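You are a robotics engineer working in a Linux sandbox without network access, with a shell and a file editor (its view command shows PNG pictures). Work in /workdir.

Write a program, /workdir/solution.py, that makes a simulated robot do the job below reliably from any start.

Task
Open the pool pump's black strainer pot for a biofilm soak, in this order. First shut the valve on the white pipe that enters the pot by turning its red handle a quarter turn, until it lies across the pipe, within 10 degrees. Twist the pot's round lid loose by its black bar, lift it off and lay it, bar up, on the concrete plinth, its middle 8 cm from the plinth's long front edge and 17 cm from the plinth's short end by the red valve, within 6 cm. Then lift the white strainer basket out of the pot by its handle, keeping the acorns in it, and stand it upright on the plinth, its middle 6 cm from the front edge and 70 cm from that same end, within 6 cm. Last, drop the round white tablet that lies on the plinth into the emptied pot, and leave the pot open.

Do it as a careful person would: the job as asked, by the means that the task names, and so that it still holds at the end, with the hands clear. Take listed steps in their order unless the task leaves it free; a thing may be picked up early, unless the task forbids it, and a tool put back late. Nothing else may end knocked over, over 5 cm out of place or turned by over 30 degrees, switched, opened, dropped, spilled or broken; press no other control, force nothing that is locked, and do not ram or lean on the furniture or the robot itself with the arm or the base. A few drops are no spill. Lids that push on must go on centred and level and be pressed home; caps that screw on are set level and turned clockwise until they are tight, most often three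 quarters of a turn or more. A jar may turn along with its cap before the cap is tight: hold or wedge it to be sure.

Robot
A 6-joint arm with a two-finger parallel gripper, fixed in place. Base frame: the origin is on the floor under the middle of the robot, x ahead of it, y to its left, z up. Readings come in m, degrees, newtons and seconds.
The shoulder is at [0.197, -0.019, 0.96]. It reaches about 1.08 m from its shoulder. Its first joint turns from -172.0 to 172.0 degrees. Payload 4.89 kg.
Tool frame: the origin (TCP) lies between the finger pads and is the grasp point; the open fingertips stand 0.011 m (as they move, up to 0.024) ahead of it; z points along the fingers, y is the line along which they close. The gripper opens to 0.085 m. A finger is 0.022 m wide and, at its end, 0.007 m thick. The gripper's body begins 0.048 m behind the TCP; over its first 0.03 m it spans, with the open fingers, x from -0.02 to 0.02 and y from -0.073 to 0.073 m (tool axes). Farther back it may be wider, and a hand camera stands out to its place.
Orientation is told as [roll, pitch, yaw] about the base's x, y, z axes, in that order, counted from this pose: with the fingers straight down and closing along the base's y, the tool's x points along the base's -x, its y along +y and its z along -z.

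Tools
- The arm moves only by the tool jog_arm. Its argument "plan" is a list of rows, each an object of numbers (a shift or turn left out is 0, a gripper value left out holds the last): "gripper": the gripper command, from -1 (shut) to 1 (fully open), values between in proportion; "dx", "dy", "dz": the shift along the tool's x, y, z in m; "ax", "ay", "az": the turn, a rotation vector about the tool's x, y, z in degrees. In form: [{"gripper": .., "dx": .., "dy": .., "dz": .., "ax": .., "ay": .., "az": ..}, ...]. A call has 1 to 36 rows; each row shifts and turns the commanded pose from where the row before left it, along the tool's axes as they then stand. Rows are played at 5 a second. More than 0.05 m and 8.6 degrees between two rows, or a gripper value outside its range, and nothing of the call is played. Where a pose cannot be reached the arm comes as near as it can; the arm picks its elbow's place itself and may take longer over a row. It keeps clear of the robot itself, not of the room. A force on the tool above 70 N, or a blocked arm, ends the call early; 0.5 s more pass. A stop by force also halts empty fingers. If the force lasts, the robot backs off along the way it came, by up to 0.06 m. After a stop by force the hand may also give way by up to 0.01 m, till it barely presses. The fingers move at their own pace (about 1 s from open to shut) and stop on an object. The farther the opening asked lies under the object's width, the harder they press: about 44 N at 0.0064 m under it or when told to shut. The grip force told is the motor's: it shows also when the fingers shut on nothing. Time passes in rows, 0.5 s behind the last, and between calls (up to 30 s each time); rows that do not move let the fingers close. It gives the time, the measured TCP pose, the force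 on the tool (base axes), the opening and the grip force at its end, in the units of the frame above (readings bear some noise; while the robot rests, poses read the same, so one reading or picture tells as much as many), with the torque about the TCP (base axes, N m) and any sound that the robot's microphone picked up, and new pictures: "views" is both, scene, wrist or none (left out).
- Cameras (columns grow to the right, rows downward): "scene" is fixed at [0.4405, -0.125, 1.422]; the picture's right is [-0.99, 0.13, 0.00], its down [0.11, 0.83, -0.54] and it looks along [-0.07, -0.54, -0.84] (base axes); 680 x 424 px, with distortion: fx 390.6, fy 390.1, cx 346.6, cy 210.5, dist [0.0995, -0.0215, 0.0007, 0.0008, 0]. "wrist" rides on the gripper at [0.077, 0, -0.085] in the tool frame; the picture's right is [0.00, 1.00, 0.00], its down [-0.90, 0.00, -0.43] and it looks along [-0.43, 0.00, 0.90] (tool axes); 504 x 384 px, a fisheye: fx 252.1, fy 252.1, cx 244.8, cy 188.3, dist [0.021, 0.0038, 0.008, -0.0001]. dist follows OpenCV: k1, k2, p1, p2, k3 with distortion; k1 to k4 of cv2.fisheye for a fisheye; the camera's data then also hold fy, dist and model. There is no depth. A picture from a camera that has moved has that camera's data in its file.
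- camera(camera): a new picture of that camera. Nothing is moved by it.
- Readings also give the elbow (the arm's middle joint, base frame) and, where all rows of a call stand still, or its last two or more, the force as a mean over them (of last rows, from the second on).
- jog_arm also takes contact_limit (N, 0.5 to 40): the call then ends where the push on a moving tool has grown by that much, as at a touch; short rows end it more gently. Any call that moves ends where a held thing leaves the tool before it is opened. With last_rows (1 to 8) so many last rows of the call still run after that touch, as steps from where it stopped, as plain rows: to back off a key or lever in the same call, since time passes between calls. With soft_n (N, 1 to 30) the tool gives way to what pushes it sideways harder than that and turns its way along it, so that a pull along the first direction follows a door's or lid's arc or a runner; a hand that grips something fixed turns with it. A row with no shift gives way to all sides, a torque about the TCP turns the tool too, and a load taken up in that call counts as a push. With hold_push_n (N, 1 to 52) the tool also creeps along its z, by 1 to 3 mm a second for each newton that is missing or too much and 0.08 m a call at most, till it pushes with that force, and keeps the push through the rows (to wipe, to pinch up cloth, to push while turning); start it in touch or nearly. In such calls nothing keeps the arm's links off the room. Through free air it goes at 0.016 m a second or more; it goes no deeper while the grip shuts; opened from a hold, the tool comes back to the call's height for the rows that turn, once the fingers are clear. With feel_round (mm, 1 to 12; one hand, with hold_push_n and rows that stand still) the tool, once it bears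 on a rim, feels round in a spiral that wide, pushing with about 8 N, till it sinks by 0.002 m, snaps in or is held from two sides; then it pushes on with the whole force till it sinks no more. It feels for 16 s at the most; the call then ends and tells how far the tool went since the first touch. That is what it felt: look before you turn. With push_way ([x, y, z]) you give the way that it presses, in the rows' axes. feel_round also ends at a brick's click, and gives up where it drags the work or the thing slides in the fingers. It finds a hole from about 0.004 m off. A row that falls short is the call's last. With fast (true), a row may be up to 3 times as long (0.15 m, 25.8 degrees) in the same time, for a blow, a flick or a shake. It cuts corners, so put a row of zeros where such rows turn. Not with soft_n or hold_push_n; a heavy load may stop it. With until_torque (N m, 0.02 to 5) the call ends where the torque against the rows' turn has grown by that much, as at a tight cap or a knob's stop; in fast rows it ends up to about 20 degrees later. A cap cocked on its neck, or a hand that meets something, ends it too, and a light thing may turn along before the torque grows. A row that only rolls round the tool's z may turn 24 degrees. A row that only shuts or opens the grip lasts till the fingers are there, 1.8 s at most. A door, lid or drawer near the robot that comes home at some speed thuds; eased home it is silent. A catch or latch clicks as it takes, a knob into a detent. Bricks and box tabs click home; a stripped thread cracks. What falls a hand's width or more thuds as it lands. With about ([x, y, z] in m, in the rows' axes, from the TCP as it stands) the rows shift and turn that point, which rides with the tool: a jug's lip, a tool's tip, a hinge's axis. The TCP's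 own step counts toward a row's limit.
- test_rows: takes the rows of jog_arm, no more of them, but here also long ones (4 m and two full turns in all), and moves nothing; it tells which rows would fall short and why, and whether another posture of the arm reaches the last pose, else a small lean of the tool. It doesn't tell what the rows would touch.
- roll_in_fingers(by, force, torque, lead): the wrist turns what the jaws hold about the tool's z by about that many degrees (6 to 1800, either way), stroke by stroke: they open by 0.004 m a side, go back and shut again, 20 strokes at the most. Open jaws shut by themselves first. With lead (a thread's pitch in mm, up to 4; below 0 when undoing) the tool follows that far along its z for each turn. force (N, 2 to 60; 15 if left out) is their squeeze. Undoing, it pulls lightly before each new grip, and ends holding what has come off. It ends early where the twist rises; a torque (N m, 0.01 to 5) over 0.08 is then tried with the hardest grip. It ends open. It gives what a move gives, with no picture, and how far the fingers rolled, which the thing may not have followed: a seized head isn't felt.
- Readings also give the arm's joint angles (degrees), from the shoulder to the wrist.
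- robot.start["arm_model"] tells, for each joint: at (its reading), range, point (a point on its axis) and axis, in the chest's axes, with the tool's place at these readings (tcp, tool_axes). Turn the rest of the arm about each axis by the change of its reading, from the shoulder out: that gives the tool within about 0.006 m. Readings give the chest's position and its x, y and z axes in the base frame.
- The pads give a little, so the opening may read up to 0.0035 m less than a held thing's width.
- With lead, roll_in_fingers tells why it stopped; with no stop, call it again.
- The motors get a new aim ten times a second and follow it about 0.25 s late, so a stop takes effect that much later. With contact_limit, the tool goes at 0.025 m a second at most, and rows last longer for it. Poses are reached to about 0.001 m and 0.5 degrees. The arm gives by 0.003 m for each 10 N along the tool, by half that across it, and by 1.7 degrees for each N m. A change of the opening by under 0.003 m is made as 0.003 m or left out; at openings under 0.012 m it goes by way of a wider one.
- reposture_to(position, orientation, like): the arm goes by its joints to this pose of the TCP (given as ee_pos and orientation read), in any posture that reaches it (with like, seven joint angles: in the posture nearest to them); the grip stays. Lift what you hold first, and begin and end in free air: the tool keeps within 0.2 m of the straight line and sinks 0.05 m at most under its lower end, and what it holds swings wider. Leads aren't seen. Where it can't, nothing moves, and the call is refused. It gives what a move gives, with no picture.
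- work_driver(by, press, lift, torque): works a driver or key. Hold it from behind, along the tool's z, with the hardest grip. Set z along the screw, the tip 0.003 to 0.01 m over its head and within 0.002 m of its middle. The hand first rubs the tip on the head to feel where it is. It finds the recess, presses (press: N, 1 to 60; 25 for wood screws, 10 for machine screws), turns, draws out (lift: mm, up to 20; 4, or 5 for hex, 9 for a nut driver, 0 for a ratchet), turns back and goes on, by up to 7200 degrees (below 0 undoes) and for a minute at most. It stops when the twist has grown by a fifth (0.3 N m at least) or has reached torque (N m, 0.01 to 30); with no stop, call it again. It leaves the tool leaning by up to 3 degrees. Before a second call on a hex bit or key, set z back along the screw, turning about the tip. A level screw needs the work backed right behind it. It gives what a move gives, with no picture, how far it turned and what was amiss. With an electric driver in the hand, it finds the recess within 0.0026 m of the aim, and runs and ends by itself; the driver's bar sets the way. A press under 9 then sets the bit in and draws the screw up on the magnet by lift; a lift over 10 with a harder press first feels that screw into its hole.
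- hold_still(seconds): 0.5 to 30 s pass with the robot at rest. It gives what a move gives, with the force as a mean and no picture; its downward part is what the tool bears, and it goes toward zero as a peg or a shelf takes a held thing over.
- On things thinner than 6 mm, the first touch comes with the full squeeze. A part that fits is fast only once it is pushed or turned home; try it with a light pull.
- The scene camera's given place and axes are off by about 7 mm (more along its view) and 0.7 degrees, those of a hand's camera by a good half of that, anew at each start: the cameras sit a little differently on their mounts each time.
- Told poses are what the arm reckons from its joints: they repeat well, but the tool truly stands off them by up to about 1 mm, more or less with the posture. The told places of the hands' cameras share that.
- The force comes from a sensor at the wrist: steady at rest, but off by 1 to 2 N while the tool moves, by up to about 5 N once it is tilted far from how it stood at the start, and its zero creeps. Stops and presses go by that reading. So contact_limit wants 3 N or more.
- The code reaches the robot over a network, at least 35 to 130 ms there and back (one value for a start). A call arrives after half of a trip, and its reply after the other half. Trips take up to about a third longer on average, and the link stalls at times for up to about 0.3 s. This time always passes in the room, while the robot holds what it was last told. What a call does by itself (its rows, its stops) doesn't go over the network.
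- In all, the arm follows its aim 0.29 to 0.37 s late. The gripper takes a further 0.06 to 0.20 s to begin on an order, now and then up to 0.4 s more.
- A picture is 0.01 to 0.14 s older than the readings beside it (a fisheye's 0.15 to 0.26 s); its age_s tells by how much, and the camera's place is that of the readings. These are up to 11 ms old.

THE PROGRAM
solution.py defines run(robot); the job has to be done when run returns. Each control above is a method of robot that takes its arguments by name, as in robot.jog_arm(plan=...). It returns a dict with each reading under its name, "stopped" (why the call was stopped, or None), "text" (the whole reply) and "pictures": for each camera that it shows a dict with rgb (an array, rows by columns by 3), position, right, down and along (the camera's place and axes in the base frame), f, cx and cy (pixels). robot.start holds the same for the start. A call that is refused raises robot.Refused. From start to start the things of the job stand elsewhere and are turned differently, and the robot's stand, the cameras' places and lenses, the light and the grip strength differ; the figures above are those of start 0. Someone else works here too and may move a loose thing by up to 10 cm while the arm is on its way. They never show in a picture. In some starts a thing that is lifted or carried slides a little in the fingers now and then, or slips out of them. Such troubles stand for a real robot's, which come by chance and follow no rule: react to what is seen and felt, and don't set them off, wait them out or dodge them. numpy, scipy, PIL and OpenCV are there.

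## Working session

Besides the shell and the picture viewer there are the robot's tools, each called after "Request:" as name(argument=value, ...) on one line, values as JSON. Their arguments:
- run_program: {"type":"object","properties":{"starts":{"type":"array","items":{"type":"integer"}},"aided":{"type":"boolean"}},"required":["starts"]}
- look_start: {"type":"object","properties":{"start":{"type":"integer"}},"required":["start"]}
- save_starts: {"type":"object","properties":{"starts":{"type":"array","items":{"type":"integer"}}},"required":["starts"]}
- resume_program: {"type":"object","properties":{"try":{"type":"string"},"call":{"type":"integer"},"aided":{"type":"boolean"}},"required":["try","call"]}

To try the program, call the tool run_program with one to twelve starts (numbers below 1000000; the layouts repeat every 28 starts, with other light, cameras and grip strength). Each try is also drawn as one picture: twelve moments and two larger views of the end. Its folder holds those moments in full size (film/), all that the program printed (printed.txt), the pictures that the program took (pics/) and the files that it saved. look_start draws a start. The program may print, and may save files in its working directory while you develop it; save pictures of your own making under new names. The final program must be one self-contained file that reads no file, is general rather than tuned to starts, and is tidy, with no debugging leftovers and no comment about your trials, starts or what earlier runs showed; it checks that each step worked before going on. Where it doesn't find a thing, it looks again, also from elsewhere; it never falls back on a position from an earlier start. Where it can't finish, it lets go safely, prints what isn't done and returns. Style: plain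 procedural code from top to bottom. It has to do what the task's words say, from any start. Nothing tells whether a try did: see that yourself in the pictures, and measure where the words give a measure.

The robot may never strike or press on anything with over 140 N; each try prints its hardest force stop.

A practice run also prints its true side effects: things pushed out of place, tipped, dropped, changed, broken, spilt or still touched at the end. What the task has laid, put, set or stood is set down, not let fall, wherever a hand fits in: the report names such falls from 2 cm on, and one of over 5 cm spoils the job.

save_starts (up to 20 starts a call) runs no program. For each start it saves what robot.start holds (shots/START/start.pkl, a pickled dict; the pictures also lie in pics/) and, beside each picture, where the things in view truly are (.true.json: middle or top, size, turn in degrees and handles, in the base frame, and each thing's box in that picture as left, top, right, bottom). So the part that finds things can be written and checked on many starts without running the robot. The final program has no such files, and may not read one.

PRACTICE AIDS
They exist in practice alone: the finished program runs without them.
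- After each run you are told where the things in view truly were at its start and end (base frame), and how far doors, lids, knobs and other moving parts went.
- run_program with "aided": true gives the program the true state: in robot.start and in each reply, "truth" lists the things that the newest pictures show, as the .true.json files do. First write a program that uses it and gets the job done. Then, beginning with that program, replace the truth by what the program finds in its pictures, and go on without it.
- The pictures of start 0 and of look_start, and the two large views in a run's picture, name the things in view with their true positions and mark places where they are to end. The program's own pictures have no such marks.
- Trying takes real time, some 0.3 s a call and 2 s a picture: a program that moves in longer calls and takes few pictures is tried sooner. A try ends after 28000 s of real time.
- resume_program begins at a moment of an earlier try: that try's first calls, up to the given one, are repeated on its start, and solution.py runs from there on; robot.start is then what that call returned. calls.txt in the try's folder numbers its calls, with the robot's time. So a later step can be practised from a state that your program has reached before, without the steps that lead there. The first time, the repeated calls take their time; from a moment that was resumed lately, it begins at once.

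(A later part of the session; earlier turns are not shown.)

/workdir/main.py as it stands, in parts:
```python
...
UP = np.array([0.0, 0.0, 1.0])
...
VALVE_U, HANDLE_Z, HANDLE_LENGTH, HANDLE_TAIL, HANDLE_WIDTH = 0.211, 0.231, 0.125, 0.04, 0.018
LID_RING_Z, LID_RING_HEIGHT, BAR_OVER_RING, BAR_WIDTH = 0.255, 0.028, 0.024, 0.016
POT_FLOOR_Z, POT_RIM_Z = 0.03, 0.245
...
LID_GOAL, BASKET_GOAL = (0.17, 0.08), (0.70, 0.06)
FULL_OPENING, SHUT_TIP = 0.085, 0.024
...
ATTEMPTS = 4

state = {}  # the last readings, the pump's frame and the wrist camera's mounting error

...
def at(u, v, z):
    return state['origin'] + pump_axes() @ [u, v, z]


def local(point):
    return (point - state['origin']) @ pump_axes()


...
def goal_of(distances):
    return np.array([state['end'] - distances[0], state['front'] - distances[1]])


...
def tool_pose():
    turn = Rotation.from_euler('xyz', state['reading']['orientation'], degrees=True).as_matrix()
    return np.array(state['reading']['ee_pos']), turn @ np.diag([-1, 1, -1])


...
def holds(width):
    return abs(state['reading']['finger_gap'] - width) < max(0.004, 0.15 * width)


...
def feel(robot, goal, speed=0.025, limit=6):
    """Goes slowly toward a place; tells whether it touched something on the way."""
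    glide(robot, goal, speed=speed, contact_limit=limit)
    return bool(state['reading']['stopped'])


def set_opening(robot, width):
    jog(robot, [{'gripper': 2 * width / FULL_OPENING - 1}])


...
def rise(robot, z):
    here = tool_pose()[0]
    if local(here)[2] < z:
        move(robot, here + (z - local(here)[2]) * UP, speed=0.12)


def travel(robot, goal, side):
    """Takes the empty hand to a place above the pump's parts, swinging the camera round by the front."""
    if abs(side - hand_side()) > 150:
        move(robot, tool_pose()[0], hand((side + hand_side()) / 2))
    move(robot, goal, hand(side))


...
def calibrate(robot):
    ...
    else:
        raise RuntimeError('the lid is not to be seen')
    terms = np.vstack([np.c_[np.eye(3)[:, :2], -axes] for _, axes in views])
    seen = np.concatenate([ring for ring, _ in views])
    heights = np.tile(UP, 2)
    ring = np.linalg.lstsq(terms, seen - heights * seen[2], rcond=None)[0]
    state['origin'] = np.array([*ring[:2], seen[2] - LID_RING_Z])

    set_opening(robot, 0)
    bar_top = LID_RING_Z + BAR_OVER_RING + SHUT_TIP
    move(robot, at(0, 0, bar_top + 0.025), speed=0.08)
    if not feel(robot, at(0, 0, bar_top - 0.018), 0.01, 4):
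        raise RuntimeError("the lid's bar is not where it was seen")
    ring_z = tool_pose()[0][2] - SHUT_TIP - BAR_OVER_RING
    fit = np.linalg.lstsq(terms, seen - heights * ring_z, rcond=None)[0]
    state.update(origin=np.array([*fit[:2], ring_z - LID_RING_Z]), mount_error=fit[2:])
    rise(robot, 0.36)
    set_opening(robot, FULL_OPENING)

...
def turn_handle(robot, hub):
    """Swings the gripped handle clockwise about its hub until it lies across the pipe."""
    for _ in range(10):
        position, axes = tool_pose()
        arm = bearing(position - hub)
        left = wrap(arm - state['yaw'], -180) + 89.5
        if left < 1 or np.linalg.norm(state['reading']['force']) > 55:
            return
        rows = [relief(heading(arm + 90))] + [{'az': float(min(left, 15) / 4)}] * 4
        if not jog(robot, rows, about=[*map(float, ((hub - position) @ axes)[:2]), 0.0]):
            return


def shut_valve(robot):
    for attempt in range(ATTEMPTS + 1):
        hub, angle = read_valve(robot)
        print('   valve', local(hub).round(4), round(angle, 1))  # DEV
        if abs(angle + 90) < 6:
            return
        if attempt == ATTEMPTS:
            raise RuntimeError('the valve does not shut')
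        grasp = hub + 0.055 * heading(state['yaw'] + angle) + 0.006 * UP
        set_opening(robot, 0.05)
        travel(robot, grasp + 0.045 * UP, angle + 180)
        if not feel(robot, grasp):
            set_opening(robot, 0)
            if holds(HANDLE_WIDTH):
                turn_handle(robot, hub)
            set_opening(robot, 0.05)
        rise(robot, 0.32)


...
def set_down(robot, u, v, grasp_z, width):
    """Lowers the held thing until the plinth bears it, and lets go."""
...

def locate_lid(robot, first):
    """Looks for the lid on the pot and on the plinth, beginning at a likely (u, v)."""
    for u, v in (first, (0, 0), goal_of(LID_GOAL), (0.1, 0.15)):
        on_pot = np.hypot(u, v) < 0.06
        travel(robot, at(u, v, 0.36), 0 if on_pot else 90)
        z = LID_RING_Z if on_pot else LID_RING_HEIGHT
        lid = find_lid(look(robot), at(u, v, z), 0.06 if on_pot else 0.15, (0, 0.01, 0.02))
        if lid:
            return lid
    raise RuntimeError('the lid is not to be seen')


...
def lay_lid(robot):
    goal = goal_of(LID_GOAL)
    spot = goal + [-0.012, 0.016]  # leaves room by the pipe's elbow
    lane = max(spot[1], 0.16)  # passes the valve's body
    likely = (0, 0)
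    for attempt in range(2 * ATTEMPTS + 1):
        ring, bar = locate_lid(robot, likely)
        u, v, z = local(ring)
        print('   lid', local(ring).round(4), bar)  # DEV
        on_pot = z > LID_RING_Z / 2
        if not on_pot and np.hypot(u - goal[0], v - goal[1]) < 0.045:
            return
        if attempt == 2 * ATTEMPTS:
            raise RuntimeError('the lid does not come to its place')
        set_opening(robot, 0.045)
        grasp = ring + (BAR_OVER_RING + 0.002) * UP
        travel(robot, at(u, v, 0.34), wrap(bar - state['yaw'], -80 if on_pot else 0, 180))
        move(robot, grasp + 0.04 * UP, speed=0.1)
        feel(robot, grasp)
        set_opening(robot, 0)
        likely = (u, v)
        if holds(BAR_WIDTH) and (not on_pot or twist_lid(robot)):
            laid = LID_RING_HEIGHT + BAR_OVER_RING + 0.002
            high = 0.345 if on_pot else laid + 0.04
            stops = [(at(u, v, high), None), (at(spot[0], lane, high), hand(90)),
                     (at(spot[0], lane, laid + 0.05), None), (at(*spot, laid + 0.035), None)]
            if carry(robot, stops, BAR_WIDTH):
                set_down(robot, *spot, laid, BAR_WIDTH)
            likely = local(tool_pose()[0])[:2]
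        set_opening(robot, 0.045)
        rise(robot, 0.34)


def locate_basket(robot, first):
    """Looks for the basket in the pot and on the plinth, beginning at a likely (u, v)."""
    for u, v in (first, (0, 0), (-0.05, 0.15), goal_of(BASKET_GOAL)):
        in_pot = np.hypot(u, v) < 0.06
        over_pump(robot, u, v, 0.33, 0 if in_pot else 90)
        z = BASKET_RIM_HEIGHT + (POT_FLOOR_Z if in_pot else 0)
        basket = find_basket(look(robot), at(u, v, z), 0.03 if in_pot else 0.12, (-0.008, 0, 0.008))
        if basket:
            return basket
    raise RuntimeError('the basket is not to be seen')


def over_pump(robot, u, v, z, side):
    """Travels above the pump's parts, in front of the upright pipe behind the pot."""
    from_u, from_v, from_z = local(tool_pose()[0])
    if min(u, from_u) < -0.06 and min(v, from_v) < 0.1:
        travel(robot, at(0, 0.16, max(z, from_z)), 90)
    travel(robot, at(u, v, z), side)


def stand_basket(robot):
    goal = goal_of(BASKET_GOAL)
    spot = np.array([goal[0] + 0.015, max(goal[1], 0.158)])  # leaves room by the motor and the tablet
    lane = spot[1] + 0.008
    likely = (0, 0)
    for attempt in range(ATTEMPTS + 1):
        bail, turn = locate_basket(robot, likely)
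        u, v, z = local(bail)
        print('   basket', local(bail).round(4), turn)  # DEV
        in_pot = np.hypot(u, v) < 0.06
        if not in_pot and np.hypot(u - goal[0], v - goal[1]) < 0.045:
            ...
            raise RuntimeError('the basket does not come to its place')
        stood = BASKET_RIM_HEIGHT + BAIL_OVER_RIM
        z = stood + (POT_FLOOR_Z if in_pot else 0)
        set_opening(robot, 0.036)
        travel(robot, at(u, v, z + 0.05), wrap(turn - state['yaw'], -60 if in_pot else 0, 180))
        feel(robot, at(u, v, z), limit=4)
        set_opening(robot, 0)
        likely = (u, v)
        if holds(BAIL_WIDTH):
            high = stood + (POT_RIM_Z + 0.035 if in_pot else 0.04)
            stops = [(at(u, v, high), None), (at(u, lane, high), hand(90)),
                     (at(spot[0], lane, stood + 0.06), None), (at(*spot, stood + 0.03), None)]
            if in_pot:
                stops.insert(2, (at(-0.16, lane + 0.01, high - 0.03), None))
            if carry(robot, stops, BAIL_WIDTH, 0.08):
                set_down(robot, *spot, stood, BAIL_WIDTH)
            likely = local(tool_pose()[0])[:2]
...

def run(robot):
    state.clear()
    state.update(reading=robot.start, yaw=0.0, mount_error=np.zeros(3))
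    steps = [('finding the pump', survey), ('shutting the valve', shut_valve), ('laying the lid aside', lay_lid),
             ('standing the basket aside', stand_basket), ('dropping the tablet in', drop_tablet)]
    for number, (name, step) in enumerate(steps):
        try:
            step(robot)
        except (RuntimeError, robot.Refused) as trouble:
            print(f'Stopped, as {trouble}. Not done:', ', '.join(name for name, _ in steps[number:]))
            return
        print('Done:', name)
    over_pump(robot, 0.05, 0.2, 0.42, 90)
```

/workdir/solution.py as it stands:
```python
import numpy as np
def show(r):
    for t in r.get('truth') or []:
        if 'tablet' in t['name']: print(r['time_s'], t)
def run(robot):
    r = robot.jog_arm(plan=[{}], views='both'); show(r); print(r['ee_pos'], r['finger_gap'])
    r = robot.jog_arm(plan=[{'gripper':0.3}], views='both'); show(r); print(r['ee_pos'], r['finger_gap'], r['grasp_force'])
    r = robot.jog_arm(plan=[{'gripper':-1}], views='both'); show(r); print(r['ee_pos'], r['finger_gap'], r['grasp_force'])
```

```bash
cd /workdir && cp main.py main_008.py && python3 - <<'EOF'
s = open('main.py').read()
def rep(a, b):
    global s
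    assert s.count(a) == 1, (s.count(a), a)
    s = s.replace(a, b)
rep("state = {}  # the last readings, the pump's frame and the wrist camera's mounting error",
    "state = {}  # the last readings, the pump's frame, the camera's mounting error, where lid and basket last were")
rep("0.255, 0.028, 0.024, 0.016", "0.255, 0.031, 0.024, 0.016")
rep("-180) + 89.5\n", "-180) + 91\n")
# lid
rep("""def locate_lid(robot, first):
    \"\"\"Looks for the lid on the pot and on the plinth, beginning at a likely (u, v).\"\"\"
    for u, v in (first, (0, 0), goal_of(LID_GOAL), (0.1, 0.15)):
        on_pot = np.hypot(u, v) < 0.06
        travel(robot, at(u, v, 0.36), 0 if on_pot else 90)
""", """def locate_lid(robot):
    \"\"\"Looks for the lid on the pot and on the plinth, beginning where it last was.\"\"\"
    for u, v in (state['lid'], (0, 0), goal_of(LID_GOAL), (0.1, 0.15)):
        on_pot = np.hypot(u, v) < 0.06
        over_pump(robot, u, v, 0.36, 0 if on_pot else 90)
""")
rep("""    likely = (0, 0)
    for attempt in range(2 * ATTEMPTS + 1):
        ring, bar = locate_lid(robot, likely)
        u, v, z = local(ring)
""", """    for attempt in range(2 * ATTEMPTS + 1):
        ring, bar = locate_lid(robot)
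        u, v, z = local(ring)
        state['lid'] = (u, v)
""")
rep("""        set_opening(robot, 0)
        likely = (u, v)
        if holds(BAR_WIDTH)""", """        set_opening(robot, 0)
        if holds(BAR_WIDTH)""")
rep("""                set_down(robot, *spot, laid, BAR_WIDTH)
            likely = local""", """                set_down(robot, *spot, laid, BAR_WIDTH)
            state['lid'] = local""")
rep("""def locate_basket(robot, first):
    \"\"\"Looks for the basket in the pot and on the plinth, beginning at a likely (u, v).\"\"\"
    for u, v in (first, """, """def locate_basket(robot):
    \"\"\"Looks for the basket in the pot and on the plinth, beginning where it last was.\"\"\"
    for u, v in (state['basket'], """)
rep("""    likely = (0, 0)
    for attempt in range(ATTEMPTS + 1):
        bail, turn = locate_basket(robot, likely)
        u, v, z = local(bail)
""", """    for attempt in range(ATTEMPTS + 1):
        bail, turn = locate_basket(robot)
        u, v, z = local(bail)
        state['basket'] = (u, v)
""")
rep("""        likely = (u, v)
        if holds(BAIL""", """        if holds(BAIL""")
rep("""            likely = local(tool_pose()[0])[:2]
        set_opening(robot, 0.036)
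        rise(robot, 0.3)
        state['basket'] = spot
""", """            state['basket'] = local(tool_pose()[0])[:2]
        set_opening(robot, 0.036)
        rise(robot, 0.3)
""")
rep("spot = np.array([goal[0] + 0.015,", "spot = np.array([goal[0] + 0.022,")
i = s.index("def run(robot):")
s = s[:i] + '''def check_all(robot):
    """Looks at basket, lid and valve once more, sets right what has moved, and takes the hand clear."""
    stand_basket(robot)
    lay_lid(robot)
    shut_valve(robot)
    rise(robot, 0.45)


def let_go(robot):
    """Lowers what the hand may hold until something bears it, opens the fingers and draws back."""
    reading = state['reading']
    if reading['grasp_force'] > 10 and reading['finger_gap'] > 0.003:
        feel(robot, tool_pose()[0] - local(tool_pose()[0])[2] * UP)
    set_opening(robot, min(reading['finger_gap'] + 0.02, FULL_OPENING))
    position, axes = tool_pose()
    feel(robot, position - 0.06 * axes[:, 2] + 0.06 * UP, limit=10)


def run(robot):
    state.clear()
    state.update(reading=robot.start, yaw=0.0, mount_error=np.zeros(3), lid=(0, 0), basket=(0, 0))
    steps = [('finding the pump', survey), ('shutting the valve', shut_valve), ('laying the lid aside', lay_lid),
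             ('standing the basket aside', stand_basket), ('dropping the tablet in', drop_tablet),
             ('the last check', check_all)]
    for number, (name, step) in enumerate(steps):
        try:
            step(robot)
        except (RuntimeError, robot.Refused) as trouble:
            print(f'Stopped, as {trouble}. Not done:', ', '.join(name for name, _ in steps[number:]))
            let_go(robot)
            return
        print('Done:', name)
'''
open('main.py','w').write(s)
EOF
cat main.py dbg.py > solution.py; python3 -c "import solution"; sed -n '/^7[0-9] /,$p' runs/008_start10/calls_log.txt | cut -c1-250 | head -50
```

```text
70 139.6 stand_basket>set_down>feel>glide 15 [-0.2633  0.157   0.1926] [-0.2, 0.0, -45.6] F [0.4, -0.3, 0.5] T [0.03, 0.09, 0.0] gap 0.0084 25.5 el 66.3 -47.2  stopped in row 14: the force on the tool changed by as much as was asked; the commanded po
71 141.0 stand_basket>set_down>set_opening 1 [-0.2625  0.1576  0.1924] [-0.2, 0.0, -45.6] F [0.1, 0.0, 0.0] T [0.03, 0.02, 0.0] gap 0.0343 0.1 el 66.6 -47.2  
72 141.9 stand_basket>set_opening 1 [-0.2626  0.1577  0.1924] [-0.2, 0.0, -45.6] F [0.2, -0.2, -0.2] T [0.04, 0.03, 0.0] gap 0.0343 0.1 el 66.6 -47.2  
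73 143.7 stand_basket>rise>move>glide 5 [-0.2636  0.158   0.2999] [0.0, 0.0, -45.2] F [0.4, 0.0, -0.3] T [0.0, 0.07, -0.01] gap 0.0343 0.0 el 68.3 -47.7  
74 144.6 locate_basket>over_pump>travel>move>glide 1 [-0.2623  0.1577  0.3299] [0.1, 0.1, -45.1] F [0.3, 0.0, -0.1] T [0.01, 0.05, -0.02] gap 0.0343 0.2 el 68.2 -47.7  
75 145.6 stand_basket>locate_basket>look 1 [-0.2626  0.1577  0.3301] [0.1, 0.1, -45.1] F [0.1, -0.1, -0.4] T [0.03, 0.01, -0.02] gap 0.0343 0.2 el 68.2 -47.7  
      truth [(' valve', [0.211, -0.012, 0.227], -87.0, None), ('er lid', [0.239, 0.132, 0.025], 135.0, 0), ('basket', [-0.263, 0.158, 0.098], 134.0, 0), ('tablet', [-0.403, 0.103, 0.009], -177.0, 0)]
76 147.2 locate_tablet>over_pump>travel>move>glide 4 [-0.3797  0.1904  0.3097] [-0.1, -0.1, -45.6] F [0.3, 0.2, 0.2] T [-0.01, 0.07, 0.0] gap 0.0343 0.2 el 53.7 -54.3  
77 148.2 drop_tablet>locate_tablet>look 1 [-0.3796  0.1904  0.3097] [-0.2, -0.1, -45.6] F [0.3, 0.3, 0.1] T [-0.03, 0.06, 0.0] gap 0.0343 0.1 el 53.8 -54.3  
      truth [(' valve', [0.211, -0.012, 0.227], -87.0, None), ('er lid', [0.239, 0.132, 0.025], 135.0, 0), ('basket', [-0.263, 0.158, 0.098], 134.0, 0), ('tablet', [-0.403, 0.103, 0.009], -177.0, 0)]
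78 149.8 drop_tablet>pick_tablet>set_opening 1 [-0.3796  0.1904  0.3097] [-0.2, -0.1, -45.6] F [0.4, 0.2, 0.0] T [-0.02, 0.06, -0.01] gap 0.0724 0.0 el 53.8 -54.3  
79 151.9 drop_tablet>pick_tablet>move>glide 7 [-0.4158  0.2003  0.3103] [0.1, -45.0, -35.2] F [0.5, -1.9, 0.4] T [0.08, 0.0, 0.13] gap 0.0724 0.1 el 68.1 -73.6  
80 154.7 drop_tablet>pick_tablet>move>glide 10 [-0.4149  0.1671  0.0812] [0.1, -45.1, -35.2] F [0.2, -1.2, 0.2] T [0.0, -0.07, 0.09] gap 0.0724 0.0 el 44.0 -70.6  
81 155.6 drop_tablet>pick_tablet>look 1 [-0.415   0.1673  0.0815] [0.0, -45.1, -35.2] F [0.2, -1.2, 0.5] T [0.01, -0.04, 0.1] gap 0.0724 0.1 el 44.1 -70.5  
      truth [(' valve', [0.211, -0.012, 0.227], -87.0, None), ('er lid', [0.239, 0.132, 0.025], 135.0, 0), ('basket', [-0.263, 0.158, 0.098], 134.0, 0), ('tablet', [-0.48, 0.126, 0.009], -174.0, 0)]
82 158.8 drop_tablet>pick_tablet>move>glide 12 [-0.4162  0.1993  0.3099] [0.1, -45.1, -35.3] F [0.4, -1.7, 0.2] T [0.06, -0.04, 0.12] gap 0.0724 0.0 el 67.9 -73.4  
83 161.0 locate_tablet>over_pump>travel>move>glide 7 [-0.3805  0.1902  0.311 ] [0.1, -0.1, -45.0] F [-0.1, -0.5, 0.0] T [0.08, -0.01, 0.0] gap 0.0724 0.0 el 53.2 -55.0  
84 162.0 drop_tablet>locate_tablet>look 1 [-0.3805  0.1903  0.311 ] [0.2, 0.0, -45.0] F [-0.3, 0.1, 0.0] T [-0.02, -0.03, -0.01] gap 0.0724 0.2 el 53.1 -55.0  
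      truth [(' valve', [0.211, -0.012, 0.227], -87.0, None), ('er lid', [0.239, 0.132, 0.025], 135.0, 0), ('basket', [-0.263, 0.158, 0.098], 134.0, 0), ('tablet', [-0.48, 0.126, 0.009], -174.0, 0)]
85 163.0 drop_tablet>pick_tablet>set_opening 1 [-0.3805  0.1903  0.311 ] [0.2, 0.0, -45.0] F [-0.3, 0.0, 0.1] T [0.0, -0.04, 0.0] gap 0.0724 0.0 el 53.1 -55.0  
86 165.6 drop_tablet>pick_tablet>move>glide 9 [-0.4416  0.2     0.3092] [-0.2, -40.1, -85.1] F [1.3, -0.2, 0.6] T [-0.01, 0.1, -0.15] gap 0.0724 0.0 el 76.2 -16.7  
87 168.3 drop_tablet>pick_tablet>move>glide 10 [-0.442   0.1705  0.0868] [-0.2, -40.1, -85.1] F [1.9, -0.2, 0.9] T [0.02, 0.16, -0.19] gap 0.0724 0.1 el 52.4 -15.1  
88 169.3 drop_tablet>pick_tablet>look 1 [-0.4421  0.1706  0.0869] [-0.2, -40.1, -85.1] F [1.7, -0.6, 0.8] T [0.04, 0.14, -0.18] gap 0.0724 0.0 el 52.4 -15.1  
      truth [(' valve', [0.211, -0.012, 0.227], -87.0, None), ('er lid', [0.239, 0.132, 0.025], 135.0, 0), ('basket', [-0.263, 0.158, 0.098], 134.0, 0), ('tablet', [-0.48, 0.126, 0.009], -174.0, 0)]
89 170.6 drop_tablet>pick_tablet>move>glide 3 [-0.4589  0.1506  0.0558] [-0.2, -40.1, -85.1] F [1.4, -0.4, 0.5] T [0.01, 0.11, -0.15] gap 0.0724 0.1 el 38.8 -14.6  
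90 173.0 drop_tablet>pick_tablet>feel>glide 8 [-0.4759  0.1308  0.0254] [-0.2, -40.1, -85.1] F [0.8, 0.2, 0.5] T [-0.05, 0.05, -0.1] gap 0.0724 0.1 el 16.6 -14.1  
91 175.2 drop_tablet>pick_tablet>set_opening 1 [-0.4759  0.131   0.0254] [-0.2, -40.1, -85.1] F [1.1, -0.1, 0.6] T [0.0, 0.09, -0.12] gap 0.05 25.7 el 16.7 -14.1  
92 177.4 drop_tablet>pick_tablet>move>glide 7 [-0.4422  0.1708  0.0869] [-0.2, -40.1, -85.1] F [1.5, -0.7, 0.2] T [0.06, 0.1, -0.18] gap 0.05 25.7 el 52.5 -15.1  
93 180.6 drop_tablet>pick_tablet>move>glide 12 [-0.4428  0.1993  0.3095] [-0.2, -40.1, -85.1] F [1.2, -0.6, -0.1] T [0.04, 0.07, -0.15] gap 0.05 25.9 el 75.9 -16.7  
94 183.3 drop_tablet>carry>glide 10 [-0.3001  0.1794  0.311 ] [0.1, 0.0, -45.4] F [0.3, -0.1, -0.3] T [0.02, 0.04, -0.01] gap 0.05 25.2 el 66.6 -50.4  
95 187.3 drop_tablet>carry>glide 16 [0.0004 0.1599 0.309 ] [0.1, 0.0, -45.5] F [-0.3, -0.1, -0.7] T [0.01, -0.04, -0.01] gap 0.05 25.9 el 96.7 -31.0  
96 189.8 drop_tablet>carry>glide 9 [ 5.000e-04 -1.000e-04  3.003e-01] [0.1, 0.0, -45.5] F [0.2, -0.2, -1.3] T [0.04, 0.03, -0.01] gap 0.05 25.6 el 62.5 -25.0  
97 193.8 drop_tablet>feel>glide 16 [ 0.0005 -0.0008  0.2247] [0.1, 0.0, -45.5] F [0.6, -0.1, -0.3] T [0.04, 0.09, 0.01] gap 0.05 25.5 el 61.3 -25.0  
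98 195.1 drop_tablet>set_opening 1 [ 0.0005 -0.0008  0.2247] [0.1, 0.0, -45.5] F [0.5, -0.2, 0.2] T [0.05, 0.09, 0.0] gap 0.0637 0.0 el 61.3 -25.0 ['heard: thud'] 
99 196.7 drop_tablet>rise>move>glide 4 [ 0.0005 -0.0006  0.31  ] [0.1, 0.0, -45.5] F [0.3, -0.3, -0.1] T [0.04, 0.05, -0.01] gap 0.0637 0.1 el 62.4 -25.0  
100 200.0 tablet_in_pot>over_pump>travel>move>glide 13 [-0.0522 -0.0014  0.3292] [-0.5, -0.9, -134.8] F [6.9, 2.0, -1.9] T [-0.16, 0.77, 0.14] gap 0.0637 0.0 el 57.2 61.4  
101 201.0 drop_tablet>tablet_in_pot>look 1 [-0.0522 -0.0013  0.3292] [-0.5, -0.9, -134.9] F [6.9, 2.1, -1.7] T [-0.15, 0.78, 0.13] gap 0.0637 0.1 el 57.2 61.4  
      truth []
102 204.3 over_pump>travel>move>glide 13 [0.0468 0.2015 0.42  ] [0.7, -0.6, -45.2] F [0.7, -0.2, -0.5] T [0.04, 0.1, 0.0] gap 0.0637 0.2 el 104.3 -29.9  
```

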